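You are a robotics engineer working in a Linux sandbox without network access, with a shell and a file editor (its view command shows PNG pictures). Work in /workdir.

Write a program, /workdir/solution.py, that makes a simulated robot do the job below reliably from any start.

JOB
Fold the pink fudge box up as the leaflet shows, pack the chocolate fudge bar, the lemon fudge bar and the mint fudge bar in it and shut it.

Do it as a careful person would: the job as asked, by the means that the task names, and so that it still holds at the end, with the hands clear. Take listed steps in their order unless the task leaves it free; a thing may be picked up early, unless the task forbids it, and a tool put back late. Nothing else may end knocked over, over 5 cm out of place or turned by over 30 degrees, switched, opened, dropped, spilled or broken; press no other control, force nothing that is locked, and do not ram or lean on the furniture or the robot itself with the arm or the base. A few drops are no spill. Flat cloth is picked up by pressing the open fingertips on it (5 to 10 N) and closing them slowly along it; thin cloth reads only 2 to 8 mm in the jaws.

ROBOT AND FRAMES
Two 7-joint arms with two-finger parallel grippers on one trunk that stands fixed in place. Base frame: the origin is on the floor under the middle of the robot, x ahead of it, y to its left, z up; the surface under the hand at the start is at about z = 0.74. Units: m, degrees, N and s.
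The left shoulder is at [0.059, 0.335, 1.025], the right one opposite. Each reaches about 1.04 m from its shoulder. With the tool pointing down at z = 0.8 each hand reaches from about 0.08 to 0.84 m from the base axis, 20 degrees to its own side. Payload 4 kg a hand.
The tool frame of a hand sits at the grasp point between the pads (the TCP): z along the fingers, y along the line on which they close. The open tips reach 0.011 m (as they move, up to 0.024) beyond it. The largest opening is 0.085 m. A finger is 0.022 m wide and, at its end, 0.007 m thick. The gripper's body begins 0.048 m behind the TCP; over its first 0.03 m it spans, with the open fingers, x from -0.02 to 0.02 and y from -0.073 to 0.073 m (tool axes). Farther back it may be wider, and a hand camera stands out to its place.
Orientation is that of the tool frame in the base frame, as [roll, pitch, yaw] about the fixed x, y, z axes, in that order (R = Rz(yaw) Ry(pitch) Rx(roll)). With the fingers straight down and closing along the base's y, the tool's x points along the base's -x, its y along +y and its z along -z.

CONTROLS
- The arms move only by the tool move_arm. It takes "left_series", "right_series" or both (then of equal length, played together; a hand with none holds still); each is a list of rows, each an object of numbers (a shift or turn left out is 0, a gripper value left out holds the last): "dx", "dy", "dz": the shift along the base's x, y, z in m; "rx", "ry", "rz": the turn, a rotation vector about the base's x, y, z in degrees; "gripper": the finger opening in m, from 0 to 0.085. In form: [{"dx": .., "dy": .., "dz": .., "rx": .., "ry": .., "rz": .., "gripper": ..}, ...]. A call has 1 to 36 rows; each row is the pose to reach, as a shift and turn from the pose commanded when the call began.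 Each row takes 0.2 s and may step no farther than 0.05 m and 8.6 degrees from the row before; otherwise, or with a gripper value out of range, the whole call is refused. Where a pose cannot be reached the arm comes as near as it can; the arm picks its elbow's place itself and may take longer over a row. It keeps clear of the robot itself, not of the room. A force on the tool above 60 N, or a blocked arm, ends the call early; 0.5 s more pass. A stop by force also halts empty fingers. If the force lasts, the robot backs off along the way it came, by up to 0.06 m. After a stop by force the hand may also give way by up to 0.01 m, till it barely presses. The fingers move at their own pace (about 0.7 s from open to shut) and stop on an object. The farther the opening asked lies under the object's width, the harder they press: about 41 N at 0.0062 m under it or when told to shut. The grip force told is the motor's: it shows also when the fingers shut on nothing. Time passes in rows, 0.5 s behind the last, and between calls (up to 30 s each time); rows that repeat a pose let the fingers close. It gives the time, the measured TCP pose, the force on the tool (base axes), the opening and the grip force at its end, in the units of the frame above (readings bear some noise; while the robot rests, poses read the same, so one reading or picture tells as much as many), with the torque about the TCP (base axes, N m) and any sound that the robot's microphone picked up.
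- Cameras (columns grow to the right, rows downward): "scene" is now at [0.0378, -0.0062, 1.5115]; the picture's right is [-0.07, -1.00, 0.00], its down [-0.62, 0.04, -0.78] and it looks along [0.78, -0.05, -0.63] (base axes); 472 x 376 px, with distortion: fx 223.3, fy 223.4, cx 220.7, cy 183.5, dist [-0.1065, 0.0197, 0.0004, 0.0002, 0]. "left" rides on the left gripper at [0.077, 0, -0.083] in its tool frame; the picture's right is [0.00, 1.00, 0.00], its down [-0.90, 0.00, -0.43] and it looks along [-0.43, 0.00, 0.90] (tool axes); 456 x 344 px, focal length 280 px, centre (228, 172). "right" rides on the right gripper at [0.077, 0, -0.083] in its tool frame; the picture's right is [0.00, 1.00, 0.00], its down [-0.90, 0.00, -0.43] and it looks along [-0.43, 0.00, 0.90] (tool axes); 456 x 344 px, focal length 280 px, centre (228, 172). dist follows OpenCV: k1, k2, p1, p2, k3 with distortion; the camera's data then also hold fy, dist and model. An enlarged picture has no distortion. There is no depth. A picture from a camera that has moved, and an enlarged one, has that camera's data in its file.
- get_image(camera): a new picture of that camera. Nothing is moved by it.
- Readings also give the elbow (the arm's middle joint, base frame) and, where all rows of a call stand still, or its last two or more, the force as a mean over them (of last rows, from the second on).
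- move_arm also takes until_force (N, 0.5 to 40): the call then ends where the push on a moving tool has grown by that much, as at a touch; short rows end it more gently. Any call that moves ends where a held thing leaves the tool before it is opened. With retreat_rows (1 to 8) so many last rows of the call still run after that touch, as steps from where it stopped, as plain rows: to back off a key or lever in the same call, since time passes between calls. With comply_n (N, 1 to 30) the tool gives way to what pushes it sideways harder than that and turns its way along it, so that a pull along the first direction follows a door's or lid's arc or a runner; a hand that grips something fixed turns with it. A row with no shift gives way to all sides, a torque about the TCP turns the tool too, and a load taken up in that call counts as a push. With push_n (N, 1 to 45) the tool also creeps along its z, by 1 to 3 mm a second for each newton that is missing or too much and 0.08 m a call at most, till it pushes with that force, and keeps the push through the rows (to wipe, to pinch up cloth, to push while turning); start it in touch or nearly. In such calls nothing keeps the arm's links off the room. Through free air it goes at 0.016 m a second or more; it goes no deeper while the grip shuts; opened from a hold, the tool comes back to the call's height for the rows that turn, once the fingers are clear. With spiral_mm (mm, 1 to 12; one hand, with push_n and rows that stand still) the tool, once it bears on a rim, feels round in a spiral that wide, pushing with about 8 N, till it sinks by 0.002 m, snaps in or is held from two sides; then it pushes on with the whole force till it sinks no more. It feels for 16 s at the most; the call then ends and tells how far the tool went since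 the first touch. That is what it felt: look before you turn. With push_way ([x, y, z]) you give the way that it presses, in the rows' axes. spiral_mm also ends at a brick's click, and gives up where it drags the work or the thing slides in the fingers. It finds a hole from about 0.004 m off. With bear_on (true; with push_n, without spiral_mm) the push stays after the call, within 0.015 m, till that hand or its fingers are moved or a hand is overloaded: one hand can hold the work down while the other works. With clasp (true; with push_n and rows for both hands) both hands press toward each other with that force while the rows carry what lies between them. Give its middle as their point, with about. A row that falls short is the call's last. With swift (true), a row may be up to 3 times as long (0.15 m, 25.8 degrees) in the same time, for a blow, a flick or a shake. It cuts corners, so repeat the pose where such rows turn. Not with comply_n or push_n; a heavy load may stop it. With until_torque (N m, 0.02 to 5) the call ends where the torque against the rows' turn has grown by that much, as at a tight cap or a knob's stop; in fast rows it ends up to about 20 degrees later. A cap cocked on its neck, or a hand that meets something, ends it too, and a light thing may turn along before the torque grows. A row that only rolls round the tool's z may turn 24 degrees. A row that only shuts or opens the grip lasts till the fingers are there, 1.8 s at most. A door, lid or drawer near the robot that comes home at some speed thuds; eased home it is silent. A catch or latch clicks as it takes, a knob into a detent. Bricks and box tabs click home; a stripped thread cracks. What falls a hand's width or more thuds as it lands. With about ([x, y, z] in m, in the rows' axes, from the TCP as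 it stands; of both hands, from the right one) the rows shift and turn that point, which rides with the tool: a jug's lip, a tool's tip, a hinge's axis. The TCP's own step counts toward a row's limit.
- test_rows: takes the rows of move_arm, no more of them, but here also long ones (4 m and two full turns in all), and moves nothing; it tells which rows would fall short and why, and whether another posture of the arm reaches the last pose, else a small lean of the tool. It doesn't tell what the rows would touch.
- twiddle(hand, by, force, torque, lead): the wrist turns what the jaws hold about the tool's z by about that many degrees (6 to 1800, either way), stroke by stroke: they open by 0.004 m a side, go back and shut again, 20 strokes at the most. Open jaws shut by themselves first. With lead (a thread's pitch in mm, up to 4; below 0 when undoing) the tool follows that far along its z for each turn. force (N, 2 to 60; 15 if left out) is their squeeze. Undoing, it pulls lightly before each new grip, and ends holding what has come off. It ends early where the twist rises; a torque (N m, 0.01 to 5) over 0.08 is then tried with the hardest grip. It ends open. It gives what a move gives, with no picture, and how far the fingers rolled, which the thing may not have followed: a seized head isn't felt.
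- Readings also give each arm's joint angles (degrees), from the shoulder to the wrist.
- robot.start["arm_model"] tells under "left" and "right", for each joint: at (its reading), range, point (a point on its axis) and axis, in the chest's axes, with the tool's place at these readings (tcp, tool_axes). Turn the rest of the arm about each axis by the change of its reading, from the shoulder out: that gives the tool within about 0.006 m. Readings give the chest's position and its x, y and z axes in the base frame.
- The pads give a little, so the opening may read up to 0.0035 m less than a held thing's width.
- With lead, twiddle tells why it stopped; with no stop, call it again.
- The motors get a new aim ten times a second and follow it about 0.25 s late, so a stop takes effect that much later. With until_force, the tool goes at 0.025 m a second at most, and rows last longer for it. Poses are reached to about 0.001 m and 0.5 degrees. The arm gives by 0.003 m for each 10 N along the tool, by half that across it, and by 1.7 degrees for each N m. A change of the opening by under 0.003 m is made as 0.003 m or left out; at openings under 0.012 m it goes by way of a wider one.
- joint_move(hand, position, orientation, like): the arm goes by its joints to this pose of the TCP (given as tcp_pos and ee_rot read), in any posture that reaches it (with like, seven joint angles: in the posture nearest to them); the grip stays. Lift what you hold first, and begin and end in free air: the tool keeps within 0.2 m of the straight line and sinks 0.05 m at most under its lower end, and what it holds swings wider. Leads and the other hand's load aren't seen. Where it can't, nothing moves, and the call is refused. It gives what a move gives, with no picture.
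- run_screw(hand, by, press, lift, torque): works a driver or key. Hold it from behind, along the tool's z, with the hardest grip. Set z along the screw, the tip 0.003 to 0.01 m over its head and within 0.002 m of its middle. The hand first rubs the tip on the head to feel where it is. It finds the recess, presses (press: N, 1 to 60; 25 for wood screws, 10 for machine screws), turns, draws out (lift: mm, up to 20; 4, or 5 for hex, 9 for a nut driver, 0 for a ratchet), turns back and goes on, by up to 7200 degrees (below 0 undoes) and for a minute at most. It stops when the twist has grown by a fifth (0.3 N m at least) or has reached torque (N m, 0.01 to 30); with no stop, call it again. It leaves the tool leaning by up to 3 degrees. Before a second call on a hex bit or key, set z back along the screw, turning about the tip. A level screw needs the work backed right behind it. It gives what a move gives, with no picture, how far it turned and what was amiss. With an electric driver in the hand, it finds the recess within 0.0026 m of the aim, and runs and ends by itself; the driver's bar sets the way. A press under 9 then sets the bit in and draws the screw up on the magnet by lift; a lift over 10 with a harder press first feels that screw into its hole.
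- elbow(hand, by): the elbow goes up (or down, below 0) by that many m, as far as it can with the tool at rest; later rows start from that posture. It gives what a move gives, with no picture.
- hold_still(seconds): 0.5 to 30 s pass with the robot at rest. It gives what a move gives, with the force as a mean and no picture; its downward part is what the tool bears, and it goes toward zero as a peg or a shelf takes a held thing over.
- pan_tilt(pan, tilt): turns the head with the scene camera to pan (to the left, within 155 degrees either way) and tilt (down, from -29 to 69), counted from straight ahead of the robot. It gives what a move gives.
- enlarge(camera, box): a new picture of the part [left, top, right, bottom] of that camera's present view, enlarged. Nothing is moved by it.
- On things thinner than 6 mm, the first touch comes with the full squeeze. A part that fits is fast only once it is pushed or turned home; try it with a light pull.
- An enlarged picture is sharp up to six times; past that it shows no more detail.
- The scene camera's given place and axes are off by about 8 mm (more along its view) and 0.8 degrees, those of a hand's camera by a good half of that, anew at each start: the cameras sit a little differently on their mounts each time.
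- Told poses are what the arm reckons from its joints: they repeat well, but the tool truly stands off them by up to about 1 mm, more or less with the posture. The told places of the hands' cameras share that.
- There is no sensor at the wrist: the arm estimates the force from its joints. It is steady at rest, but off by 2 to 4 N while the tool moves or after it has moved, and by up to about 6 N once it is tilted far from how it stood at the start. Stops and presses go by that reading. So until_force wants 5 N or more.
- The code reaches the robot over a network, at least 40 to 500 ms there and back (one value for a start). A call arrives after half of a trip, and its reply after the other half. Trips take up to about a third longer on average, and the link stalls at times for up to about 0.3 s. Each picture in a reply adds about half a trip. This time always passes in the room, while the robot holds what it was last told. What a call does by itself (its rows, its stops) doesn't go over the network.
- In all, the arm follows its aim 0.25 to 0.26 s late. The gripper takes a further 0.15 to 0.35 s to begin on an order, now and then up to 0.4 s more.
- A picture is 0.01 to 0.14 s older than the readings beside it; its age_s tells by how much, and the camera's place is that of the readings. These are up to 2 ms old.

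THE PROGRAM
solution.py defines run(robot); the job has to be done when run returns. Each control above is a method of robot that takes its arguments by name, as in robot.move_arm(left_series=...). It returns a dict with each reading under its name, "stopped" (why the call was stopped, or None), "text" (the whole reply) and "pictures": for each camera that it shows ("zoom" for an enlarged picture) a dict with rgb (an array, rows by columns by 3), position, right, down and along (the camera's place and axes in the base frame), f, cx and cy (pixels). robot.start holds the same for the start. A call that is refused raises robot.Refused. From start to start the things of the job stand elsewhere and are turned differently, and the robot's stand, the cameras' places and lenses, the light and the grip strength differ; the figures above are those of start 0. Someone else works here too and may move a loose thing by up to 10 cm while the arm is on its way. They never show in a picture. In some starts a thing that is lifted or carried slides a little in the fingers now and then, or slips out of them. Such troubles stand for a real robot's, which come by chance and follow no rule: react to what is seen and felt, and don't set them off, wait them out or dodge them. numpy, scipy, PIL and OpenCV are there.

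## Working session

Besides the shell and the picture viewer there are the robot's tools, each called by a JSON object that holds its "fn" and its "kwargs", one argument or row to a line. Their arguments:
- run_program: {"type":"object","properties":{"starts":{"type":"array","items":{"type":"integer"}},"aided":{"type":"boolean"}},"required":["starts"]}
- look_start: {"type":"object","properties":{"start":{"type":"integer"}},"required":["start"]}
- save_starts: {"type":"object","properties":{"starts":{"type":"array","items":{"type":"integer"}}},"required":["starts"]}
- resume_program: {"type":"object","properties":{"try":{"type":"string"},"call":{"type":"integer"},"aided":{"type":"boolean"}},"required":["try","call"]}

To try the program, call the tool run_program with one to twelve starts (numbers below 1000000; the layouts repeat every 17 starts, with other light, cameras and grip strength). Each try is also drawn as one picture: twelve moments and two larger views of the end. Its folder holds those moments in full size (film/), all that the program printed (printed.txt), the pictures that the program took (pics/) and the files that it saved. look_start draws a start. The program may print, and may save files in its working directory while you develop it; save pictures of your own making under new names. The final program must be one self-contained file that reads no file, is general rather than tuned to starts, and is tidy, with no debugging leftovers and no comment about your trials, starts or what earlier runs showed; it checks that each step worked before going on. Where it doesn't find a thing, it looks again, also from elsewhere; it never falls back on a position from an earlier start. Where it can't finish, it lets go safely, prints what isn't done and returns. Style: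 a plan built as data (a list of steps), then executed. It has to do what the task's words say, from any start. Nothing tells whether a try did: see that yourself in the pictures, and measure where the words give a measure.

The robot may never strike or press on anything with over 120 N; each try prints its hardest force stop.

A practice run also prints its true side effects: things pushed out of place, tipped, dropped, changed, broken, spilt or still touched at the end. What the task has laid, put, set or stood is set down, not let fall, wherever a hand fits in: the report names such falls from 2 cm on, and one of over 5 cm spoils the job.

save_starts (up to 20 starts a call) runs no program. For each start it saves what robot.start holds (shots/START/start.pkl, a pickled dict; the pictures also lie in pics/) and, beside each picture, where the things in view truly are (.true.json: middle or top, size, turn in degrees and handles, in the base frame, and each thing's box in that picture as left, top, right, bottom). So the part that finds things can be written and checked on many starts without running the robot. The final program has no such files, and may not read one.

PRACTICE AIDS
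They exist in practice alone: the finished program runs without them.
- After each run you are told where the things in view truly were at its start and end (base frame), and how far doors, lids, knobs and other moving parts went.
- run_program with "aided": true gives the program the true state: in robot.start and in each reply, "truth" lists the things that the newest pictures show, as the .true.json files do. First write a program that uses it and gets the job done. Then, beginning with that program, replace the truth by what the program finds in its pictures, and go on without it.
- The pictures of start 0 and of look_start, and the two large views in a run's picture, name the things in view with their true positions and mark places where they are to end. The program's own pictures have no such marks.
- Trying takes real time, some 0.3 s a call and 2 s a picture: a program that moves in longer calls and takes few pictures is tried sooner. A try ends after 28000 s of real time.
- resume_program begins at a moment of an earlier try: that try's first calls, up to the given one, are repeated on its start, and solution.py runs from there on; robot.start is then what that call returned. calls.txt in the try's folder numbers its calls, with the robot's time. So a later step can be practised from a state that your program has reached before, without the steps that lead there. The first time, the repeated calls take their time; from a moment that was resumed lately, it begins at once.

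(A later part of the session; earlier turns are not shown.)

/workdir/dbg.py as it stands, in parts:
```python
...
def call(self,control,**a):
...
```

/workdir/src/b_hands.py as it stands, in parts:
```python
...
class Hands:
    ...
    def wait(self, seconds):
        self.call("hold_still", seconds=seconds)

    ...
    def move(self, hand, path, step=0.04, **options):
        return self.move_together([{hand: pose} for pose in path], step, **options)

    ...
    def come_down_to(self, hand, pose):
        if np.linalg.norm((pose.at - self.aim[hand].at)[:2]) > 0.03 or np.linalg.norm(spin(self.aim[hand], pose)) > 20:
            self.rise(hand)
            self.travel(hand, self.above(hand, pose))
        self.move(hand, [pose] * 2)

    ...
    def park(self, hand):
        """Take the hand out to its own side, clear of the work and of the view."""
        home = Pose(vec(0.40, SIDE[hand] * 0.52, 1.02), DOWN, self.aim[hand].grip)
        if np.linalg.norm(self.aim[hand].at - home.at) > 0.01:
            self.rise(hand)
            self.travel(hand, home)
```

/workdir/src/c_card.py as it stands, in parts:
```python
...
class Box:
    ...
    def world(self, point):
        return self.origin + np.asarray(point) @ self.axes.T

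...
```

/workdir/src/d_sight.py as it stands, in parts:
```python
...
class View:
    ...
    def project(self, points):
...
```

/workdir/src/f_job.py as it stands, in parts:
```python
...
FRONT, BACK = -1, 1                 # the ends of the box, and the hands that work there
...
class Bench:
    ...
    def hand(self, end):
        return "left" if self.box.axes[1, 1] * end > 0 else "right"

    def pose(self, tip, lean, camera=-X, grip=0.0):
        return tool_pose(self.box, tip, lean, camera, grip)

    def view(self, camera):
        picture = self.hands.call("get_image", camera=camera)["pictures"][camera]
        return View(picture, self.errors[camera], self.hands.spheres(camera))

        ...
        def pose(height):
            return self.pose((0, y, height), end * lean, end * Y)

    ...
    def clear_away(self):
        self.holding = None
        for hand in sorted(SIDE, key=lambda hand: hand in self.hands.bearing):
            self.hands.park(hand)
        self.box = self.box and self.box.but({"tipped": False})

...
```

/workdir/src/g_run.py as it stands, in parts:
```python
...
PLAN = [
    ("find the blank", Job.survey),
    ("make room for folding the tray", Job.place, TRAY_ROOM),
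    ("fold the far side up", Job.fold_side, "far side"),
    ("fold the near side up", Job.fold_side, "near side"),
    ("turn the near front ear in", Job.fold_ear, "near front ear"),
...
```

```bash
cd /workdir && sed -n 420,561p src/f_job.py; cat src/g_run.py; cat show.sh build.py dbg.py
```

```text
    def take_bar(self, flavour, bar, y):
        """Look at the bar from the hand, follow it if it has been moved, and close the fingers on it."""
        for _ in range(3):
            hand, *lie = grasp = self.choose_grasp(bar, y)
            self.hands.park("left" if hand == "right" else "right")
            hover = self.on_bar(bar.at, *lie, 0.07, 0.09)
            self.hands.come_down_to(hand, hover)
            seen = Overhead(self.view(hand), 0.002).find_bar(flavour, self.edge)
            if seen and np.linalg.norm(seen.at - bar.at) < 0.015 and abs(wrap(seen.yaw - bar.yaw, 180)) < 15:
                break
            if not seen:
                self.hands.park(hand)
            bar = seen or self.find_bar(flavour)
        else:
            raise Trouble(f"the {flavour} fudge bar does not lie still")
        bar = Bar((bar.at + seen.at) / 2, lie[0] + wrap(seen.yaw - lie[0], 180), seen.score)
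        lie[0] = bar.yaw
        self.hands.move(hand, [self.on_bar(bar.at, *lie, 0.058, 0.04)] * 2)
        if self.hands.move(hand, [self.on_bar(bar.at, *lie, 0.058)], until_force=7):
            raise Trouble("the fingers met something on their way down")
        for grip in (0.029, 0.021):
            self.hands.move(hand, [self.on_bar(bar.at, *lie, grip)] * 3)
            if self.hands.holds(hand):
                return bar, hand, lie
        raise Trouble("the fingers did not get the bar")

    def put_down(self, hand, pose):
        """Lower the hand to the pose, or till its load touches; tells how far above the pose that was."""
        self.hands.move(hand, [shifted(pose, -0.002 * Z)], until_force=7)
        return self.hands.pose(hand).at[2] - pose.at[2]

    def release(self, hand):
        """Open the fingers just enough, and draw them out along themselves."""
        pose = gripping(self.hands.aim[hand], self.hands.pose(hand).grip + 0.006)
        self.hands.move(hand, [pose] * 3 + [shifted(pose, -0.03 * pose.axes[:, 2])], step=0.01)
        self.hands.park(hand)

    def pack(self, flavour, lowered, y, across):
        """Lower a bar into the box where there is room for the fingers, and slide it up to its place."""
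        self.clear_away()
        self.look()
        bar, hand, lie = self.take_bar(flavour, self.find_bar(flavour), lowered)
        nearer = min(bar.at[0] - self.box["x"] - 0.19, 0.09)
        if abs(lie[1]) > 8 and nearer > 0.02:
            held = self.hands.aim[hand]
            self.hands.move(hand, [shifted(held, 0.01 * Z), shifted(held, 0.01 * Z - nearer * X)], step=0.02)
            self.put_down(hand, shifted(held, -nearer * X))
            self.hands.move(hand, [gripping(self.hands.aim[hand], 0.05)] * 2)
            self.release(hand)
            bar, hand, lie = self.take_bar(flavour, self.find_bar(flavour), lowered)
        held = self.hands.aim[hand]

        def pose(y, height):
            return self.in_box(y, height, across, lie[2], held.grip)

        card, way = self.box.edges(), np.linspace(bar.at, self.box.world(lowered * Y), 20)
        passed = np.linalg.norm((card[:, None] - way)[..., :2], axis=-1).min(1) < 0.095
        high = card[passed, 2].max() - TABLE + 0.018
        lifted = self.hands.in_reach(hand, shifted(held, high * Z))
        self.hands.move(hand, [shifted(held, 0.035 * Z), lifted], step=0.02)
        self.hands.travel(hand, self.hands.in_reach(hand, pose(lowered, high)))
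        if not self.hands.holds(hand):
            raise Trouble(f"the {flavour} fudge bar slipped out of the fingers")
        self.look()
        self.hands.move(hand, [pose(lowered, 0.07)] * 2)
        early = self.put_down(hand, pose(lowered, 0))
        if early > 0.012:
            self.hands.move(hand, [self.hands.in_reach(hand, pose(lowered, high))])
            self.hands.travel(hand, lifted)
            self.put_down(hand, held)
            self.release(hand)
            raise Trouble(f"the {flavour} fudge bar met something on its way into the box")
        self.hands.move(hand, [pose(lowered, early + 0.002), pose(y, early + 0.002), pose(y, early + 0.001)], step=0.005)
        self.release(hand)
        self.look()
        self.check_packed(flavour)

    def check_packed(self, flavour):
        bar = self.find_bar(flavour)
        x, y, _ = self.box.local(bar.at)
        if abs(x + 0.01) > 0.035 or abs(y) > 0.065 or abs(wrap(bar.yaw - self.box["yaw"], 180)) > 20:
            raise Trouble(f"the {flavour} fudge bar does not lie well in the box")

    def raise_lid(self):
        """Lift the lid by a wing, so that a finger fits under it."""
        self.swing(BACK, vec(WING_X + 0.002, 0.235, 0.02), 35, -Y, BACK_Y, (65, 25), 6)
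        self.expect("back wall", 14, 8)

    def on_lid(self, wall, lid, along, off=0.0):
        """The closed fingers on the lid's outside, this far from its crease."""
        slant = wall + lid
        place = vec(0, BACK_Y, CARD / 2) + 0.051 * ray(wall) + along * ray(slant) + (CARD / 2 + off) * ray(slant - 90)
        inward = ray(145)
        return self.pose(place - HALF_FINGER * np.clip(inward @ ray(slant + 90) / 0.15, -1, 1) * inward, 35, inward)

    def on_flap(self, lid, flap, lean, off=0.0, push=0.0):
        """The fingers on the flap's outside, while the back wall stands upright."""
        slant = 90 + lid + flap
        place = vec(0, BACK_Y + push, 0.0525) + 0.163 * ray(90 + lid) + 0.022 * ray(slant) + (CARD / 2 + off) * ray(slant - 90)
        return self.pose(place - HALF_FINGER * ray(-lean), lean, -ray(-lean), 0.02)

    def behind(self, end, off, height):
        """Open fingers against the outside of the wall at this end."""
        return self.pose((0, end * (0.0883 + HALF_FINGER * cos(25) + off), height), 25 * end, end * Y, 0.07)

    def shut(self):
        """Bring the lid over, tuck its flap behind the front wall and press it down."""
        self.clear_away()
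        hands, front, back = self.hands, self.hand(FRONT), self.hand(BACK)
        wall, lid, flap = (self.box[name] for name in ("back wall", "lid", "flap"))

        def under(out, up):
            return shifted(self.on_lid(wall, lid, 0.145), self.box.axes @ vec(0, out, up - 0.015))

        self.hover(lambda: {front: self.behind(FRONT, 0.02, HOVER), back: under(0.05, HOVER)})
        hands.move(front, [self.behind(FRONT, 0.02, 0.018), self.behind(FRONT, 0, 0.018)])
        hands.move(back, [under(0.05, 0)])
        hands.move(back, [under(0, 0)], step=0.01)
        hands.move(back, [self.on_lid(angle, lid, np.interp(angle, (wall, 90), (0.145, 0.125))) for angle in span(wall, 90, 4.5)] +
                   [self.on_lid(90, angle, 0.125) for angle in span(lid, 60, 3.5)])

        hands.move(front, [self.behind(FRONT, 0.04, 0.028), self.on_flap(59, flap, -25, 0.04)])
        hands.move(front, [self.on_flap(59, flap, -25, 0.005)] + [self.on_flap(61, flap + 5, -25)] * 2, step=0.01)
        hands.move(back, [self.on_lid(90, 60, 0.125, 0.03)])
        hands.travel(back, self.behind(BACK, 0.04, 0.12))
        hands.move(back, [self.behind(BACK, 0.03, 0.025)] + [self.behind(BACK, 0, 0.025)] * 2, step=0.02)
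        hands.move(front, [self.on_flap(62, angle, np.interp(angle, (60, 110), (-25, -12)), push=np.interp(angle, (60, 110), (0, 0.006)))
                           for angle in span(flap + 5, 108, 5)] +
                   [self.on_flap(angle, 108, -12, push=0.006) for angle in span(62, 79, 2.5)])
        hands.move(front, [self.on_flap(79, 108, -12, 0.012)], step=0.005)

        top = [self.pose((0, -0.055, height), -12, -Y, 0.02) for height in (0.095, 0.054)]
        hands.move(front, [shifted(hands.aim[front], 0.04 * Z), top[0]])
        hands.move(front, [top[1]] * 2, step=0.006)
        hands.wait(10)
        hands.move(front, [top[0]], step=0.015)
        hands.move(back, [self.behind(BACK, 0.03, 0.03)])
        self.clear_away()
        hands.wait(5)
        self.box = self.box.but({"back wall": 88, "flap": 87})
        self.expect("lid", 92, 86)


# ------------------------------------------------------------------ the plan

ATTEMPTS = 3
PLAN = [
    ("find the blank", Job.survey),
    ("make room for folding the tray", Job.place, TRAY_ROOM),
    ("fold the far side up", Job.fold_side, "far side"),
    ("fold the near side up", Job.fold_side, "near side"),
    ("turn the near front ear in", Job.fold_ear, "near front ear"),
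    ("turn the far front ear in", Job.fold_ear, "far front ear"),
    ("turn the near back ear in", Job.fold_ear, "near back ear"),
    ("turn the far back ear in", Job.fold_ear, "far back ear"),
    ("fold the front wall up", Job.fold_end_wall, FRONT),
    ("roll the inner wall over and lock it", Job.roll_inner_wall),
    ("make room for folding the lid", Job.place, LID_ROOM),
    ("fold the back wall up", Job.fold_end_wall, BACK),
    ("fold the far wing in", Job.fold_wing, "far wing"),
    ("fold the near wing in", Job.fold_wing, "near wing"),
    ("fold the flap in", Job.fold_flap),
    ("pack the chocolate fudge bar", Job.pack, "chocolate", -0.026, -0.034, 5),
    ("pack the lemon fudge bar", Job.pack, "lemon", 0.022, -0.002, 0),
    ("pack the mint fudge bar", Job.pack, "mint", 0.05, 0.046, -5),
    ("raise the lid", Job.raise_lid),
    ("shut the lid", Job.shut),
]


def carry_out(job, title, action, *details):
    """Try one step, clearing the hands away after each attempt that fails; tells whether it worked."""
    for _ in range(ATTEMPTS):
        try:
            action(job, *details)
            return True
        except (Trouble, job.hands.robot.Refused) as trouble:
            print(f"Could not {title}: {trouble}.")
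            job.let_go()
    return False


def run(robot):
    job = Job(robot)
    for done, step in enumerate(PLAN):
        if not carry_out(job, *step):
            print("Not done:", "; ".join(title for title, *_ in PLAN[done:]) + ".")
            return
    print("The box is folded, packed and shut.")
#!/bin/bash
# show.sh RUNPREFIX [fromstep] [tostep]
d=$(ls -d /workdir/runs/$1* | tail -1)
awk -v a=${2:-0} -v b=${3:-99} '/^S[0-9]+ /{k=substr($1,2)+0} k>=a&&k<=b' $d/dbg.txt | grep -vE "^   \[[0-9]+\] . \[ *-?[0-9]+\. +-?[0-9]+\. +(14[0-9]|15[0-9]|2[0-9][0-9])\.\] g[0-9/]+ F[^!]*[0-9=] *$" | sed -E 's/ (nbe|fbe|nfe|ffe|ns|fs)=(8[4-9]|9[0-2])\b//g; s/\. +/ /g; s/\[ +/[/g; s/\.\]/]/g; s/ +/ /g; s/; the commanded pose.*//' | cut -c1-${W:-170}
import sys,glob
# build.py final | build.py [soft] [last=N] [resume=RUN:STEP] [att=N]
s=''.join(open(f).read() for f in sorted(glob.glob('/workdir/src/*.py')))
a=dict((x.split('=')+[1])[:2] for x in sys.argv[1:])
if 'final' not in a:
    r=a.get('resume'); r=r and (r.split(':')[0],int(r.split(':')[1]))
    s+=f"\nSOFT={'soft' in a}; LAST={a.get('last')}; RESUME={r}; ATTEMPTS={a.get('att',3)}\n"+open('/workdir/dbg.py').read()
    if 'extra' in a: s+=open(a['extra']).read()
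    if r:
        import pickle
        for f in glob.glob(f'/workdir/runs/{r[0]}*/states.pkl'): print(f,pickle.load(open(f,'rb')).get(r[1],{}).get('n'))
open('/workdir/solution.py','w').write(s)


# ---------------- development wrapper
import pickle, time, traceback, builtins
np.set_printoptions(precision=1,suppress=True,linewidth=200,legacy="1.25")
class D: n=0; T={}; log=[]; states={}; f=None; job=None; step=''; fresh={}
def dprint(*a):
    D.f.write(' '.join(map(str,a))+'\n'); D.f.flush()
def tangles(job):
    out={}
    near='right' if job.box is None or job.box.mirror==1 else 'left'
    for n,t in D.T.items():
        if 'now' in t and n.startswith('pink fudge box '):
            k=n[15:].replace('lid wing','wing').replace('lid flap','flap').replace(near,'near').replace('left','far').replace('right','far')
            out[k]=t['now']
    return out
def ab(n): return n if n in('lid','flap') else ''.join(w[0] for w in n.split())+('' if n not in('far wing',) else 'g')
def tbox(job):
    t=D.T.get('pink fudge box')
    if not t: return None
    ta=tangles(job); c=vec(*t['centre'])-job.box['tipped']*job.box.axes[:,1]*BACK_Y*(1-cos(ta.get('back wall',25)))
    return Box({'x':c[0],'y':c[1],'yaw':job.box['yaw']+wrap(t['yaw']-job.box['yaw']),'tipped':job.box['tipped'],**ta},job.box.mirror)
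def status(job):
    b=job.box and tbox(job)
    if not b: return ''
    s=f"err {job.box.local(b.origin)[:2]*1000} {b['yaw']-job.box['yaw']:.1f} "+' '.join(f'{ab(k)}={v:.0f}' for k,v in tangles(job).items() if abs(v)>1.5)
    for f in FLAVOURS:
        t=D.T.get(f+' fudge bar')
        if t and np.abs(b.local(vec(*t['centre']))[:2]).max()<.1: s+=f" {f[:2]}{(b.local(vec(*t['centre']))*1000).round()}/{wrap(t['yaw']-b['yaw'],180):.0f}/{t['tilt']}"
    return s
_call=Hands.call
def call(self,control,**a):
    r=_call(self,control,**a); D.n+=1
    for t in r.get('truth',[]): D.T[t['name']]=t; D.fresh[t['name']]=D.n
    if control in('move_arm','hold_still') and D.job and D.job.box:
        hs=[h for h in SIDE if h+'_series' in a] or D.last; D.last=hs; b=D.job.box
        s=' '.join(f"{h[0]} {(b.local(self.tip(h))*1000).round()} g{self.pose(h).grip*1000:.0f}/{r[h+'_grip_force']:.0f} F{(vec(*r[h+'_force'])@b.axes).round()}" for h in hs)
        ex=' | '.join(l for l in r['text'].split('\n') if not l.startswith(('time_s','left_','right_','chest','head','left joints','right joints','stops so far')))
        dprint(f'   [{D.n}]',s,status(D.job),ex[:150])
    return r
D.last=[]
Hands.call=call
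_view=View.__init__
def vinit(self,picture,error,blockers=()):
    _view(self,picture,error,blockers)
    if D.f: D.log.append(dict(n=D.n,step=D.step,pic=picture,error=error,spheres=blockers,T=dict(D.T),fresh=dict(D.fresh),box=D.job.box and (D.job.box.values,D.job.box.mirror),edge=D.job.edge))
View.__init__=vinit
_look=Bench.look
def look(self,*folds):
    try: v=_look(self,*folds)
    except Trouble:
        dprint(f'  L[{D.n}] FAILED',status(self))
        if not(SOFT and tbox(self)): raise
        self.box=tbox(self); return None
    su=v.support(self.box)[1]; ta=tangles(self)
    dprint(f'  L[{D.n}]',f'sup {len(su)} {su.mean():.2f}',' '.join(f'{k} {self.box[k]:.0f}/{ta.get(k,-99):.0f}' for k in folds),status(self))
    if SOFT and tbox(self):
        self.box=self.box.but({k:ta[k] for k in folds if k in ta})
        if self.edge and self.box.distance(tbox(self))>0.007: dprint('  L REPLACED'); self.box=self.box.but({k:tbox(self)[k] for k in PLACE})
    return v
Bench.look=look
_find=Overhead.find_bar
def find(self,flavour,edge):
    q=_find(self,flavour,edge); t=D.T.get(flavour+' fudge bar')
    dprint(f'  B[{D.n}]',flavour,q and (q.at[:2]*1000,round(q.score,2)),q and t and f"err {((q.at-t['centre'])[:2]*1000).round()} {wrap(q.yaw-t['yaw'],180):.0f}")
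    return q
Overhead.find_bar=find
_grasp=Job.choose_grasp
def grasp(self,*a):
    g=_grasp(self,*a); dprint('  G',g); return g
Job.choose_grasp=grasp
_best=Bench.best_place
def best(self,room):
    g=_best(self,room); dprint('  P',[round(self.box[k],3) for k in PLACE],'->',[round(g[k],3) for k in PLACE],'edge',self.edge); return g
Bench.best_place=best
def print(*a): dprint('!!',*a); builtins.print(f'[{D.n}]',*a)
def run(robot):
    D.f=open('dbg.txt','w'); first=0; job=Job(robot); D.job=job
    if RESUME:
        import glob
        first=RESUME[1]; ss=[pickle.load(open(f,'rb')) for f in glob.glob(f'/workdir/runs/{RESUME[0]}*/states.pkl')]
        f=job.hands.call('get_image',camera='scene')['pictures']['scene']['f']
        s=min((s[first] for s in ss if first in s),key=lambda s:abs(s['overview']['f']-f))
        D.n,D.T=s['n']+1,s['T']; job.box=Box(*s['box']); job.errors,job.edge,job.holding=s['errors'],s['edge'],s['holding']
        job.overview=View(s['overview'],job.errors['scene']); job.hands.bearing=s['bearing']; job.hands.aim={h:Pose(*p) for h,p in s['aim'].items()}
        job.__dict__.update(s.get('more',{}))
    try:
        for k,step in list(enumerate(PLAN))[first:LAST]:
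            if k: D.states[k]=dict(n=D.n,T=dict(D.T),box=(job.box.values,job.box.mirror),errors=dict(job.errors),edge=job.edge,holding=job.holding,overview=job.overview.picture,bearing=set(job.hands.bearing),aim={h:tuple(p) for h,p in job.hands.aim.items()},more={k:v for k,v in job.__dict__.items() if k in('packed','locked')})
            D.step=step[0]; dprint(f'S{k} [{D.n}] t={job.hands.reading["time_s"]:.0f}',step[0])
            if not carry_out(job,*step): print('GAVE UP at',k,step[0]); break
        else: print('finished')
    except Exception:
        print(traceback.format_exc()[-700:])
    print(f't={job.hands.reading["time_s"]:.0f}',status(job))
    pickle.dump(D.states,open('states.pkl','wb')); pickle.dump(D.log,open('log.pkl','wb'))
```

```bash
cd /workdir && cat src/d_sight.py src/e_table.py
```

```text
# ------------------------------------------------------------------ seeing the card

def sample(image, pixels, outside=0):
    """The image's values at an array of (column, row) places."""
    flat = np.clip(pixels, -1e4, 1e4).astype(np.float32).reshape(len(pixels), -1, 2)
    values = cv2.remap(image, flat, None, cv2.INTER_LINEAR, borderValue=outside)
    return values.reshape(pixels.shape[:-1] + image.shape[2:])


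def fill(image, corners, value=1):
    cv2.fillConvexPoly(image, np.round(np.clip(corners, -1e4, 1e4) * 16).astype(np.int32), value, shift=4)


class View:
    """A picture with its camera. `error` is how the camera truly sits: a shift and a turn in its own axes."""

    def __init__(self, picture, error, blockers=()):
        self.picture = picture
        self.correct(error)
        self.rgb = picture["rgb"].astype(np.float32)
        pink = cv2.GaussianBlur(self.rgb @ np.float32([1, -1.7, 0.7]), (0, 0), 0.7)
        ground, card = np.percentile(pink, [25, 96])
        self.pink = (pink - np.float32(ground)) / np.float32(max(card - ground, 35))
        self.clear = np.ones(pink.shape, np.float32)
        for centre, radius in blockers:
            depth = (centre - self.eye) @ self.axes[:, 2]
            if depth > radius:
                pixel = self.project(centre)
                slant = np.linalg.norm(centre - self.eye) / depth
                if slant < 2.5:
                    cv2.circle(self.clear, (int(pixel[0]), int(pixel[1])), int(picture["f"] * radius * slant / depth), 0, -1)

    def correct(self, error):
        told = np.array([self.picture[k] for k in ("right", "down", "along")]).T
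        self.eye, self.axes = self.picture["position"] + told @ error[:3], told @ turn(error[3:], 1)

    def project(self, points):
        seen = (points - self.eye) @ self.axes
        x, y = (seen[..., k] / np.maximum(seen[..., 2], 1e-3) for k in (0, 1))
        if "dist" in self.picture:
            k1, k2, p1, p2, k3 = self.picture["dist"]
            r = x * x + y * y
            bend = 1 + r * (k1 + r * (k2 + r * k3))
            x, y = x * bend + 2 * p1 * x * y + p2 * (r + 2 * x * x), y * bend + p1 * (r + 2 * y * y) + 2 * p2 * x * y
        f = self.picture["f"]
        return np.stack([self.picture["cx"] + f * x, self.picture["cy"] + self.picture.get("fy", f) * y], -1) - 0.5

    def rim(self, box, chosen=slice(None)):
        axes, origins = box.faces(self.eye)
        axes = axes[RIM_PANEL[chosen]]
        points = origins[RIM_PANEL[chosen]] + np.einsum("nij,nj->ni", axes, RIM_POINT[chosen])
        return points, np.einsum("nij,nj->ni", axes, RIM_NORMAL[chosen]), axes[:, :, 2]

    def borders(self, box):
        """The rim points at which the pink should be seen to end: their numbers, pixels and outward normals."""
        points, outward, upward = self.rim(box)
        sight = (points - self.eye) / np.linalg.norm(points - self.eye, axis=1)[:, None]
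        square = np.abs((sight * upward).sum(1))
        shown = (box.first_hit(self.eye, points) > 0.995) & (square > 0.12)
        free = np.isinf(box.first_hit(self.eye, points + outward * (0.004 / np.maximum(square, 0.3))[:, None]))
        flutes = RIM_CUT & ((sight * outward).sum(1) < -0.45) & (box.first_hit(self.eye, points + 0.005 * outward) > 1.01)
        pixels = self.project(points)
        run = self.project(points + 0.001 * np.cross(upward, outward)) - pixels
        normals = run[:, ::-1] * [1, -1] / np.linalg.norm(run, axis=1)[:, None].clip(1e-6)
        normals *= np.sign(((self.project(points + 0.001 * outward) - pixels) * normals).sum(1))[:, None]
        clear = np.minimum(sample(self.clear, pixels + 4 * normals), sample(self.clear, pixels - 4 * normals)) > 0.99
        chosen = np.flatnonzero(shown & (free | flutes) & clear)
        return chosen, pixels[chosen], normals[chosen]

    def falls(self, pixels, normals, offsets):
        """How much the pink falls off, outward, at these offsets from each pixel."""
        line = pixels[:, None] + offsets[:, None] * normals[:, None]
        along = (normals[:, ::-1] * [1, -1])[:, None]
        return sum(sample(self.pink, line + k * along - normals[:, None]) -
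                   sample(self.pink, line + k * along + normals[:, None]) for k in (-1, 0, 1)) / 3

    def match(self, box, window):
        """Where the pink truly ends near each border: numbers of rim points, pixels and normals."""
        chosen, pixels, normals = self.borders(box)
        if not len(chosen):
            return chosen, pixels, normals
        offsets = np.arange(-window, window + 0.1, 0.5)
        falls = self.falls(pixels, normals, offsets)
        best = np.argmax(falls * (1 - 0.5 * np.abs(offsets) / window), 1).clip(1, len(offsets) - 2)
        before, peak, after = (falls[np.arange(len(best)), best + k] for k in (-1, 0, 1))
        offset = offsets[best] + 0.25 * np.clip((after - before) / np.maximum(2 * peak - before - after, 1e-6), -2, 2)
        good = peak > 0.15
        return chosen[good], (pixels + offset[:, None] * normals)[good], normals[good]

    def misfit(self, box, matches):
        chosen, pixels, normals = matches
        return ((self.project(self.rim(box, chosen)[0]) - pixels) * normals).sum(1)

    def support(self, box):
        """For each border, from 0 to 1, how clearly the picture has it."""
        chosen, pixels, normals = self.borders(box)
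        if not len(chosen):
            return chosen, np.zeros(0)
        return chosen, np.clip(self.falls(pixels, normals, np.arange(-1.5, 1.6, 0.75)).max(1) / 0.3, 0, 1)

    def score(self, box):
        return (self.support(box)[1] - 0.45).sum()

    def trusts(self, box):
        support = self.support(box)[1]
        return len(support) > 35 and support.mean() > 0.62

    def fit(self, box, names=PLACE, windows=(10, 5, 3)):
        """The box with the named values adjusted so that its borders lie on the picture's."""
        scales = np.array([0.01 if name in "xy" else 5.0 for name in names])
        for window in windows:
            matches, start = self.match(box, window), box
            if len(matches[0]) < 20:
                break

            def moved(by):
                return start.but({name: start[name] + step for name, step in zip(names, by * scales)})

            box = moved(least_squares(lambda by: np.r_[self.misfit(moved(by), matches), 0.5 * by], np.zeros(len(names)),
                                      loss="soft_l1", f_scale=window / 8, max_nfev=12).x)
        return box

    def search(self, box, yaws):
        """The place on the table, at one of these yaws, where the box's shape best covers the pink."""
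        plan = Plan(0.005)
        pixels = self.project(plan.points)
        pink = (np.clip(sample(self.pink, pixels) * 4 - 1, 0, 1) * 2 - 1) * sample(self.clear, pixels)
        pink = cv2.copyMakeBorder(pink, 40, 40, 40, 40, cv2.BORDER_CONSTANT)
        best = (-np.inf, box)
        for yaw in yaws:
            trial = box.but({"yaw": yaw})
            shadows = [plan.cell(self.eye + (o - self.eye) * ((TABLE - self.eye[2]) / (o[:, 2:] - self.eye[2])))
                       for o in trial.outlines(self.eye)]
            low, high = np.vstack(shadows).min(0), np.vstack(shadows).max(0)
            shape = np.zeros(np.ceil(high - low + 1).astype(int)[::-1], np.float32)
            for shadow in shadows:
                fill(shape, shadow - low)
            _, score, _, corner = cv2.minMaxLoc(cv2.matchTemplate(pink, shape, cv2.TM_CCORR))
            dy, dx = (np.array(corner) - 40 - low) * plan.pitch
            best = max(best, (score, trial.but({"x": box["x"] + dx, "y": box["y"] + dy})), key=lambda b: b[0])
        return best[1]

    def scan(self, box, name):
        """The box with this one fold at the angle that the picture supports best."""
        trials = [box.but({name: angle}) for angle in np.r_[box[name], -6:130:3]]
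        return max(trials, key=lambda trial: self.score(trial) - 0.02 * abs(trial[name] - box[name]))


class Plan:
    """A grid over the table top, rows along x and columns along y."""

    LOW, HIGH = vec(0.25, -0.65), vec(1.0, 0.65)

    def __init__(self, pitch):
        self.pitch = pitch
        x, y = np.meshgrid(*(np.arange(low, high, pitch) for low, high in zip(self.LOW, self.HIGH)), indexing="ij")
        self.points = np.stack([x, y, np.full_like(x, TABLE)], -1)

    def cell(self, points):
        return ((points[..., :2] - self.LOW) / self.pitch)[..., ::-1]


def calibrate(box, views, spreads, move_box):
    """From one camera's views of the flat blank: where the blank lies, and how the camera truly sits."""
    scales = np.r_[0.01, 0.01, 1.0, np.repeat(spreads, 3)]
    weights = np.r_[np.full(3, 0.1 if move_box else 1e4), np.full(6, 2.0)]

    def apply(guess):
        values = guess * scales
        for view in views:
            view.correct(values[3:])
        return box.but({name: box[name] + by for name, by in zip(PLACE, values)}), values[3:]

    def misfit(guess):
        trial = apply(guess)[0]
        return np.concatenate([view.misfit(trial, found) for view, found in zip(views, matches)] + [guess * weights])

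    guess = np.zeros(len(scales))
    matches = [view.match(view.fit(view.search(box, box["yaw"] + np.arange(-4, 5, 2))), 5) for view in views]
    for window in (5, 3, 3):
        guess = least_squares(misfit, guess, loss="soft_l1", f_scale=0.5, max_nfev=15).x
        matches = [view.match(apply(guess)[0], window) for view in views]
    return apply(guess)


# ------------------------------------------------------------------ seeing the table and the bars

BAR = vec(0.105, 0.034, 0.026)
BAR_END = 0.027                     # the coloured part on either side of the label
FLAVOURS = {"chocolate": (-25, 35, 0.26, -3.0, -0.35),     # hue, its spread, strength, darkest, brightest
            "lemon": (-83, 22, 0.34, -0.9, 3.0),
            "mint": (-138, 30, 0.17, -0.7, 3.0)}
Bar = namedtuple("Bar", "at yaw score")


def ramp(value, low, high):
    return np.clip((value - low) / (high - low), 0, 1)


def block(first, last, width, height=0.0):
    return np.array([(x, y, z) for x in (first, last) for y in (-width / 2, width / 2) for z in (0, height)])


class Overhead:
    """A view laid flat on the table."""

    def __init__(self, view, pitch):
        self.eye, self.plan = view.eye, Plan(pitch)
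        pixels = view.project(self.plan.points)
        self.seen = sample(view.clear, pixels) > 0.99
        self.pink = sample(view.pink, pixels)
        self.light = np.log(sample(cv2.GaussianBlur(view.rgb, (0, 0), 0.6), pixels) + 8)

    def shadow(self, points):
        """The outline in the grid of what the points' hull hides."""
        flat = self.eye + (points - self.eye) * ((TABLE - self.eye[2]) / (points[:, 2:] - self.eye[2]))
        return cv2.convexHull(self.plan.cell(flat).astype(np.float32))[:, 0]

    def hidden_by(self, box, margin):
        hidden = np.zeros(self.seen.shape, np.uint8)
        for outline in box.outlines(self.eye):
            fill(hidden, self.shadow(outline))
        return cv2.dilate(hidden, np.ones((2 * round(margin / self.plan.pitch) + 1,) * 2, np.uint8)) > 0

    def edge(self, box):
        """How far ahead the table's near edge is: where the dark floor ends."""
        x, y = self.plan.points[:, 0, 0], self.plan.points[0, :, 1]
        light = np.where(self.seen & ~self.hidden_by(box, 0.005), self.light[..., 1], np.nan)[:, np.abs(y) < 0.3]
        rises = np.ma.median(np.ma.masked_invalid(light[2:] - light[:-2]), axis=1).filled(0)
        return x[1 + np.argmax(rises * (x[1:-1] < box["x"]))]

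    def clutter(self, box, edge):
        """Where something stands on the table: it differs from its surroundings both along x and along y."""
        bare = self.seen & ~self.hidden_by(box, 0.005) & (self.plan.points[..., 0] > edge + 0.008)
        light, reach = np.where(bare[..., None], self.light, np.nan), round(0.1 / self.plan.pitch)
        odd = []
        for axis in (0, 1):
            padded = np.pad(light, [(reach * (k == axis),) * 2 for k in range(3)], constant_values=np.nan)
            around = np.sort(np.lib.stride_tricks.sliding_window_view(padded, 2 * reach + 1, axis)[..., ::2])
            usual = np.take_along_axis(around, np.isfinite(around).sum(-1, keepdims=True) // 2, -1)[..., 0]
            change = np.nan_to_num(light - usual)
            odd.append(np.abs(change[..., 1]) + 2 * np.ptp(change, axis=-1))
        found = (cv2.blur(np.minimum(*odd), (2, 2)) > 0.3) & bare
        return cv2.morphologyEx(found.astype(np.uint8), cv2.MORPH_OPEN, np.ones((2, 2), np.uint8)) > 0

    def likeness(self, flavour, edge):
        """From 0 to 1, how much each place has the colour of this bar's wrapper."""
        table = self.seen & (self.plan.points[..., 0] > edge)
        bare = table & (self.pink < 0.25) & (np.abs(self.plan.points[..., 0] - edge - 0.19) < 0.18)
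        red, green, blue = np.moveaxis(self.light - np.median(self.light[bare if bare.any() else table], axis=0), -1, 0)
        hue, spread, strength, darkest, brightest = FLAVOURS[flavour]
        off = np.abs(wrap(np.degrees(np.arctan2(blue - green, red - green)) - hue))
        return (table * ramp(off, spread + 10, spread - 10) * ramp(np.hypot(red - green, blue - green) / strength, 0.3, 0.7) *
                ramp(green, darkest - 0.1, darkest + 0.1) * ramp(green, brightest + 0.1, brightest - 0.1)).astype(np.float32)

    def find_bar(self, flavour, edge):
        """The bar that shows as two coloured ends with a label between them, or None."""
        like = self.likeness(flavour, edge)
        size = 2 * round(0.07 / self.plan.pitch) + 1

        def mean_over(image, yaw, *shape):
            kernel = np.zeros((size, size), np.float32)
            corners = (block(*shape) @ turn(Z, yaw).T)[:, 1::-1] / self.plan.pitch + size // 2
            fill(kernel, cv2.convexHull(corners.astype(np.float32))[:, 0])
            return cv2.filter2D(image, -1, kernel / kernel.sum())

        best, not_label = (0.3, None, 0), np.maximum(like, ramp(self.pink, 0.3, 0.7))
        for yaw in range(0, 180, 10):
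            ends = np.minimum(*(mean_over(like, way, 0.03, 0.05, 0.028) for way in (yaw, yaw + 180)))
            score = ends - mean_over(not_label, yaw, -0.015, 0.015, 0.025)
            best = max(best, (score.max(), np.unravel_index(score.argmax(), score.shape), yaw), key=lambda b: b[0])
        score, cell, yaw = best
        if cell is None:
            return None
        start = self.plan.points[cell] + (self.eye - self.plan.points[cell]) * BAR[2] / 2 / (self.eye[2] - TABLE)

        def cover(guess):
            inside = np.zeros(like.shape, np.uint8)
            for way in (0, 180):
                end = block(BAR[0] / 2 - BAR_END, BAR[0] / 2, *BAR[1:]) @ turn(Z, yaw + 10 * guess[2] + way).T
                fill(inside, self.shadow(end + vec(*(start[:2] + 0.01 * guess[:2]), TABLE)))
            return (self.seen * (0.45 - like))[inside > 0].sum()

        guess = minimize(cover, np.zeros(3), method="Nelder-Mead",
                         options={"initial_simplex": np.r_[-0.3 * np.ones((1, 3)), 0.6 * np.eye(3)], "maxfev": 70}).x
        return Bar(vec(*(start[:2] + 0.01 * guess[:2]), TABLE), yaw + 10 * guess[2], score)
```

```bash
cd /workdir && ls runs | tail -20; ./show.sh 054 9 9
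```

```text
046_start4
046_start7
046_start8
047_start9
048_start9
049_start13
049_start7
049_start9
050_start13
050_start7
051_start13
052_start0
052_start1
052_start12
052_start2
052_start3
052_start7
053_start0
053_start7
054_start0
S9 [140] t=304 roll the inner wall over and lock it
 [142] r [0 20 99] g0/33 F[1 0 -3] err [1.8 -0.1] 0.1 fw=38 fs=80 
 L[143] sup 322 0.83 err [1.6 -0.2] 0.1 fw=38 fs=80
 [144] r [0 20 9] g0/31 F[2 -1 1] err [1.6 -0.2] 0.1 fw=38 fs=80 
 [145] r [-1 20 9] g0/32 F[10 9 32] err [0.6 -1.2] 0.1 fw=38 fs=80 
 L[146] sup 318 0.83 err [1.3 -0.6] 0.1 fw=38 fs=80
 [148] l [0 -187 81] g30/0 F[-0 -2 1] err [0.3 -1.6] 0.1 fw=38 fs=80 
 [149] l [-0 -128 35] g3/36 F[-2 -1 1] err [0.3 -1.6] 0.1 fw=40 fs=80 
 [150] l [-0 -135 24] g3/36 F[-1 -2 4] err [0.3 -2.6] 0.1 iw=6 fw=24 wt=81 fs=80 
 [151] l [-0 -134 24] g3/36 F[-1 -3 2] err [0.3 -2.6] 0.1 iw=3 fw=24 wt=83 fs=80 
 [152] l [-0 -147 103] g30/0 F[-1 -0 -1] err [-0.7 -2.6] 0.1 fw=31 wt=46 fs=80 
 [155] l [-0 -176 57] g49/0 F[-2 -1 1] err [-0.7 -2.6] 0.1 fw=31 wt=46 fs=80 
 [156] l [-0 -116 57] g49/0 F[-1 -2 2] err [-0.7 -2.6] 0.1 iw=3 fw=59 wt=63 fs=80 
 [157] l [-1 -70 40] g40/4 F[-1 -4 10] err [-0.7 -2.6] 0.1 nfe=94 iw=25 fw=91 wt=88 ffe=100 
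 [158] l [-2 -76 16] g28/4 F[-1 -2 1] err [-0.7 -2.6] 0.1 iw=54 fw=90 wt=98 stopped in row 13 (left hand): the held thing left the tool
 [159] l [-1 -76 16] g28/4 F[-1 -4 5] err [-0.7 -2.6] 0.1 iw=54 fw=90 wt=98 
 [160] l [-1 -78 16] g24/6 F[-4 -3 0] err [-0.7 -2.6] 0.1 iw=60 fw=90 wt=97 
 [161] l [-0 -79 18] g22/12 F[-2 -4 -4] err [-0.7 -2.6] 0.1 iw=62 fw=90 wt=97 
 [162] l [-0 -81 20] g20/18 F[-4 -3 -7] err [-0.7 -2.6] 0.1 iw=72 fw=89 wt=90 
 [163] l [0 -84 23] g13/5 F[-2 -4 -5] err [-0.7 -2.6] 0.1 iw=103 fw=89 wt=71 
 [164] l [1 -85 26] g10/10 F[-2 -4 -5] err [-0.7 -2.6] 0.1 iw=109 fw=90 wt=69 
 [165] l [1 -86 27] g9/40 F[-4 -3 -9] err [-0.7 -2.6] 0.1 iw=110 fw=90 wt=70 
 [166] l [-0 -83 104] g40/0 F[-1 -0 -1] err [-0.7 -2.6] 0.1 iw=109 fw=90 wt=70 
 [167] l [-0 -82 60] g0/32 F[-1 0 1] err [-0.7 -2.6] 0.1 iw=109 fw=90 wt=70 
 [168] l [-2 -81 54] g0/32 F[8 -2 34] err [-1.7 -3.6] 0.1 iw=109 fw=90 wt=70 
 [169] l [-2 -81 54] g0/32 F[7 -2 34] err [-1.7 -3.6] 0.1 iw=108 fw=90 wt=70 
 [170] l [0 -82 100] g0/32 F[-2 -0 -1] err [-1.7 -3.6] 0.1 iw=108 fw=90 wt=70 
 L[173] sup 308 0.85 front wall 90/90 err [0.5 -0.8] -0.2 iw=108 fw=90 wt=70
```

```bash
cd /workdir && ./show.sh 051 9 9; ./show.sh 054 10 14 | grep -E "^S|L\[|!!|P " ; ls runs/054_start0 runs/054_start0/film
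```

```text
S9 [130] t=330 roll the inner wall over and lock it
 [132] r [1 20 101] g0/23 F[-2 -1 -1] err [1 -1.9] 0.6 fs=79 fw=39 
 L[133] sup 334 0.85 err [1.2 -2.1] 0.6 fs=79 fw=39
 [134] r [0 21 8] g0/22 F[-1 0 0] err [1.2 -2.1] 0.6 fs=79 fw=39 
 [135] r [-1 20 7] g0/18 F[6 4 32] err [-0.8 -3 ] 0.6 fs=79 fw=39 
 L[136] sup 322 0.86 err [0.6 -1.9] 0.6 fs=79 fw=39
 [138] l [0 -213 29] g20/0 F[3 -2 2] err [-0.4 -2.8] 0.6 fs=79 fw=39 
 [139] l [0 -100 68] g20/0 F[3 -3 2] err [-0.4 -2.8] 0.6 fs=79 fw=90 wt=4 iw=2 
 [140] l [-1 -81 61] g21/2 F[6 -3 18] err [-0.4 -2.8] 0.6 nfe=125 fs=82 fw=93 wt=67 iw=9 ffe=113 
 [141] l [-1 -81 59] g20/1 F[5 -3 16] err [-0.4 -2.8] 0.6 nfe=115 fw=92 wt=73 iw=8 ffe=114 
 [142] l [0 -159 68] g20/0 F[2 -2 1] err [-0.4 -2.8] 0.6 fw=52 wt=40 
 [143] l [-0 -141 92] g49/0 F[2 -0 1] err [-1.4 -2.8] 0.6 fw=52 wt=40 
 [144] l [0 -116 57] g49/0 F[3 -3 1] err [-1.4 -2.8] 0.6 fw=70 wt=46 iw=2 
 [145] l [-2 -74 38] g33/8 F[4 -9 12] err [-1.4 -2.8] 0.6 nfe=94 fw=91 wt=91 iw=30 ffe=94 
 [146] l [-2 -77 19] g29/5 F[1 -4 11] err [-1.4 -2.8] 0.6 fw=90 wt=98 iw=50 
 [147] l [-2 -79 18] g24/6 F[0 -4 6] err [-1.4 -2.8] 0.6 fw=90 wt=98 iw=59 
 [148] l [-2 -80 18] g23/9 F[-2 -2 3] err [-1.4 -2.8] 0.6 fw=90 wt=97 iw=60 
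 [149] l [-1 -82 19] g21/16 F[-3 -1 2] err [-1.4 -3.8] 0.6 fw=89 wt=94 iw=67 
 [150] l [-0 -84 20] g18/18 F[-3 -1 -0] err [-0.4 -3.8] 0.6 fw=89 wt=82 iw=85 
 [151] l [0 -87 23] g10/5 F[-0 -3 1] err [-0.4 -3.8] 0.6 fw=90 wt=73 iw=107 
 [152] l [0 -87 25] g10/28 F[-2 -3 -2] err [-0.4 -3.8] 0.6 fw=90 wt=74 iw=106 
 [153] l [0 -83 104] g40/0 F[2 -3 -1] err [-1.4 -3.8] 0.6 fw=90 wt=77 iw=102 
 [154] l [0 -82 59] g0/20 F[2 0 3] err [-1.4 -3.8] 0.6 fw=90 wt=77 iw=102 
 [155] l [-3 -80 52] g0/20 F[8 -2 28] err [-1.4 -4.8] 0.6 fw=90 wt=90 iw=89 heard: click, click
 [156] l [-3 -80 51] g0/21 F[7 -2 27] err [-1.4 -4.8] 0.6 fw=90 wt=94 iw=85 
 [157] l [0 -82 99] g0/20 F[2 -1 2] err [-1.4 -4.8] 0.6 fw=90 wt=94 iw=85 
 L[160] sup 308 0.85 front wall 89/90 err [0.4 -2.1] -0.2 fw=90 wt=94 iw=85
S10 [173] t=386 make room for folding the lid
 L[178] sup 352 0.86 err [1 -0.1] -0.3 iw=108 fw=90 wt=70
 P [0.554, 0.132, 180.322] -> [0.543, 0.132, 180] edge 0.4500000000000002
 L[184] sup 309 0.83 err [0.5 -0.1] -0.4 iw=108 fw=90 wt=70
 L[188] sup 303 0.84 err [-0.2 -0.7] 0.0 iw=108 fw=90 wt=70
S11 [188] t=410 fold the back wall up
 L[195] sup 270 0.86 err [0.1 -0.6] 0.1 iw=108 fw=90 wt=70
 L[204] sup 352 0.88 back wall 26/27 err [1.2 -0.4] -0.1 lid=3 bw=27 iw=107 fw=90 wt=70
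S12 [204] t=449 fold the far wing in
 L[207] sup 309 0.87 err [1.2 -0.4] -0.1 bw=27 iw=107 fw=90 wt=70
 L[210] sup 216 0.89 back wall 25/25 err [1 -1] -0.0 bw=25 iw=107 fw=90 wt=70
 L[220] sup 216 0.84 far wing 93/94 err [-0.6 -0.6] -0.2 bw=25 fwg=94 iw=63 fw=90 wt=70
S13 [220] t=487 fold the near wing in
 L[231] sup 267 0.77 near wing 95/93 err [-0.1 -0.3] -0.6 nw=93 bw=25 fwg=94 iw=63 fw=90 wt=70
S14 [231] t=514 fold the flap in
 L[241] sup 267 0.77 flap 56/55 err [-0.1 -0.3] -0.6 nw=93 flap=55 bw=25 fwg=94 iw=63 fw=90 wt=70
runs/054_start0:
calls.txt
dbg.txt
film
film.png
log.pkl
pics
printed.txt
solution.py
states.pkl

runs/054_start0/film:
00_0s.png
01_22s.png
02_48s.png
03_77s.png
04_107s.png
05_139s.png
06_180s.png
07_227s.png
08_294s.png
09_380s.png
10_473s.png
11_565s.png
```

```bash
cd /workdir && cat runs/037*/printed.txt | cut -c1-220 | tail -30; cat runs/038*/printed.txt | cut -c1-220 | tail -30
```

```text
[2] 155 tip [  0.1 -75.1  13. ] g 26.9 F [-2.  -0.7  2.3] box [-1. -0.  1.] 172.0 0 iw=58 fw=89 wt=97 ls=90 rs=90
  STOP stopped in row 3 (left hand): the held thing left the tool; the comman
  STOP stopped in row 1 (left hand): the held thing left the tool; the comman
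[5] 0.024 tip [  0.1 -76.7  16.1] g 24.6 F [-1.1 -2.  -0.5] box [-1. -0.  1.] 172.0 0 iw=61 wt=97 fw=89 ls=90 rs=90

[6] 0.02 tip [ -0.1 -78.1  18.6] g 21.8 F [ 1.1 -2.6 -3.4] box [-1. -0.  1.] 172.0 0 wt=96 iw=63 fw=89 ls=90 rs=90

[7] 0.016 tip [ -0.6 -79.   19.9] g 20.3 F [-0.6  0.5 -6.9] box [-1. -1.  1.] 172.0 0 wt=93 iw=68 fw=89 ls=90 rs=90

[8] 0.012 tip [ -0.3 -82.3  23. ] g 15.6 F [-1.9 -1.9 -8.7] box [-1. -1.  1.] 172.0 0 wt=77 iw=91 fw=89 ls=89 rs=88

[9] 0.008 tip [  0.3 -85.3  26.7] g 9.7 F [-1.8 -4.7 -7.4] box [-1. -2.  1.] 172.0 0 wt=74 iw=107 fw=90 ls=88 rs=88

[10] 0.0 tip [ -0.1 -85.3  27.1] g 9.7 F [ -3.3  -4.3 -11.1] box [-2. -2.  2.] 172.0 0 wt=73 iw=107 fw=90 ls=88 rs=88

[12] down tip [ -0.2 -85.2  26.6] g 9.7 F [ 6.  -6.2 17. ] box [-2. -2.  1.] 172.0 0 wt=74 iw=107 fw=90 ls=88 rs=88

[13] open tip [ -0.2 -85.   26. ] g 11.7 F [-1.8 -1.9 -0.2] box [-2. -2.  1.] 172.0 0 wt=76 iw=103 fw=90 ls=88 rs=88

[15] rel tip [  0.2 -83.6 114.8] g 40.6 F [-0.3 -2.3 -1.1] box [-2. -2.  1.] 172.0 0 wt=76 ls=89 rs=89 iw=102 fw=90
[3] 0.05 tip [ -0.6 -81.6  54.9] g 0.0 F [ 1.8 -1.2  9.5] box [0. 0. 1.] 172.0 0 wt=81 iw=98 fw=90 ls=89 rs=89
heard: click, click []
[4] 0.045 tip [ -0.8 -80.7  54.5] g 0.0 F [ 4.5 -1.4 17.2] box [0. 0. 1.] 172.0 0 wt=82 iw=97 fw=90 ls=89 rs=89
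 []
[5] 0.04 tip [ -1.  -80.6  54. ] g 0.0 F [ 6.7 -1.4 23.6] box [0. 0. 1.] 172.0 0 wt=87 iw=92 fw=90 ls=89 rs=89
 []
[6] 0.035 tip [ -0.9 -80.3  53.7] g 0.0 F [ 9.5 -2.3 31.8] box [0. 0. 1.] 172.0 0 wt=90 iw=89 fw=90 ls=89 rs=89
 []
[8] rel tip [  0.  -81.5  99.5] g 0.0 F [-1.6 -1.7 -0.3] box [-1. -0.  1.] 172.0 0 wt=92 ls=90 rs=90 iw=87 fw=89
resync [-0.0053 -0.0033 -0.0227]
[15] end  box [3. 2. 1.] 172.0 0 wt=92 rs=90
```

```bash
cd /workdir && sed -n 160,176p runs/054_start0/calls.txt | cut -c1-150; cat > x1.py <<'EOF'

from PIL import Image
def peek(job,name):
    h=job.hand(FRONT); b=job.box
    p=job.pose((0.044,-0.062,0.05),30,Y,0.085)
    job.hands.come_down_to(h,p)
    v=job.view(h); px=v.project(b.world([(0.044,-0.079,0.003)]))[0]
    box=[int(px[0]-76),int(px[1]-57),int(px[0]+76),int(px[1]+57)]
    z=job.hands.call('enlarge',camera=h,box=box)['pictures']['zoom']
    Image.fromarray(z['rgb']).save(name+'.png'); Image.fromarray(v.picture['rgb']).save(name+'_full.png')
    job.hands.park(h)
def exp(job):
    job.clear_away()
    peek(job,'peek0')
    h=job.hand(FRONT)
    top=[job.pose((0,-0.083,z),0) for z in (0.1,0.06,0.032)]
    job.hands.come_down_to(h,top[0]); job.hands.move(h,[top[1]]); job.hands.move(h,[top[2]],step=0.002); job.hands.wait(2)
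    job.hands.move(h,[top[1],top[0]],step=0.012)
    peek(job,'peek1')
PLAN[10]=('exp',exp)
EOF
python3 build.py att=1 resume=054:10 last=11 extra=x1.py
```

```text
160 354.7 s move_arm
161 356.3 s move_arm
162 358.3 s move_arm
163 360.4 s move_arm
164 362.4 s move_arm
165 364.0 s move_arm
166 366.8 s move_arm
167 367.9 s move_arm
168 371.1 s move_arm
169 379.6 s hold_still
170 381.6 s move_arm
171 382.5 s move_arm
172 385.5 s move_arm
173 385.5 s enlarge
174 387.4 s move_arm
175 388.8 s move_arm
176 389.9 s move_arm
/workdir/runs/054_start0/states.pkl 173
```

{"fn": "resume_program", "kwargs": {
  "try": "runs/054_start0",
  "call": 173,
  "aided": true
}}

```text
start 0: the program ran to its end; ended at 432 s after 24 calls; force stops 0; side effects: none; picture: runs/055_start0/film.png
truly, at the start (base frame, m): pink fudge box middle [0.633, 0.13, 0.741], turned 179.0 degrees; chocolate fudge bar middle [0.792, 0.218, 0.753], turned -78.0 degrees; pink fudge box inside top [0.633, 0.128, 0.743], turned 179.0 degrees; lemon fudge bar middle [0.806, 0.066, 0.753], turned -89.0 degrees; mint fudge bar middle [0.816, -0.294, 0.753], turned 15.0 degrees; pink fudge box right lid wing middle [0.531, -0.09, 0.741], turned to 0.0 degrees (shut 90.0, open 0.0); pink fudge box lid flap middle [0.626, -0.192, 0.741], turned to 0.0 degrees (shut 90.0, open 0.0); pink fudge box lid middle [0.628, -0.089, 0.741], turned to 0.0 degrees (shut 90.0, open 0.0); pink fudge box right front ear middle [0.528, 0.245, 0.741], turned to -0.0 degrees (shut 90.0, open 0.0); pink fudge box right side middle [0.525, 0.132, 0.741], turned to -0.0 degrees (shut 90.0, open 0.0); pink fudge box right back ear middle [0.523, 0.021, 0.741], turned to 0.0 degrees (shut 90.0, open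 0.0); pink fudge box front wall middle [0.635, 0.242, 0.741], turned to -0.0 degrees (shut 90.0, open 0.0); cake pillar middle [0.53, -0.395, 0.767], turned -90.0 degrees; pink fudge box wall top middle [0.636, 0.271, 0.741], turned to -0.0 degrees (shut 90.0, open 0.0); cake pillar middle [0.598, -0.395, 0.767], turned -90.0 degrees; pink fudge box inner wall middle [0.636, 0.3, 0.741], turned to -0.0 degrees (shut 90.0, open 0.0)
truly, at the end (base frame, m): pink fudge box middle [0.555, 0.132, 0.742], turned 180.0 degrees; chocolate fudge bar middle [0.792, 0.218, 0.753], turned -78.0 degrees; pink fudge box inside top [0.555, 0.13, 0.743], turned 180.0 degrees; lemon fudge bar middle [0.806, 0.066, 0.753], turned -89.0 degrees; mint fudge bar middle [0.816, -0.294, 0.753], turned 15.0 degrees; cake pillar middle [0.53, -0.457, 0.767], turned -90.0 degrees; small cake tier middle [0.54, -0.535, 0.764], turned -90.0 degrees; cake pillar middle [0.53, -0.395, 0.767], turned -90.0 degrees; cake pillar middle [0.598, -0.457, 0.767], turned -90.0 degrees; cake pillar middle [0.598, -0.395, 0.767], turned -90.0 degrees; letter o tile middle [0.678, 0.493, 0.753], turned -81.0 degrees; letter r tile middle [0.678, 0.55, 0.753], turned -86.0 degrees; pink fudge box right front ear middle [0.502, 0.215, 0.768], turned to 89.6 degrees (shut 90.0, open 0.0); pink fudge box wall top middle [0.555, 0.215, 0.794], turned to 70.1 degrees (shut 90.0, open 0.0); medium cake tier middle [0.73, -0.47, 0.782], turned -70.0 degrees; pink fudge box front wall middle [0.555, 0.219, 0.767], turned to 89.7 degrees (shut 90.0, open 0.0)
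truly, parts that move: pink fudge box right lid wing turns from 90 (shut) to 0 (open) degrees: 0 at the start, 0 to 0.3 on the way, 0.2 at the end; pink fudge box lid flap turns from 90 (shut) to 0 (open) degrees: 0 at the start, 0 to 0.2 on the way, 0.2 at the end; pink fudge box lid turns from 90 (shut) to 0 (open) degrees: 0 at the start, -0.4 to 0 on the way, 0 at the end; pink fudge box right front ear turns from 90 (shut) to 0 (open) degrees: -0 at the start, -0 to 93.8 on the way, 89.6 at the end; pink fudge box right side turns from 90 (shut) to 0 (open) degrees: -0 at the start, -0 to 90.4 on the way, 88.4 at the end; pink fudge box right back ear turns from 90 (shut) to 0 (open) degrees: 0 at the start, 0 to 87.2 on the way, 87.2 at the end; pink fudge box front wall turns from 90 (shut) to 0 (open) degrees: -0 at the start, -0 to 90.6 on the way, 89.7 at the end; pink fudge box wall top turns from 90 (shut) to 0 (open) degrees: -0 at the start, -0 to 97.8 on the way, 70.1 at the end
[197] finished
[197] t=432 err [1.5 2.2] -0.2 nbe=87 fbe=86 nfe=90 iw=108 ns=88 fw=90 wt=70 fs=88 ffe=90
```

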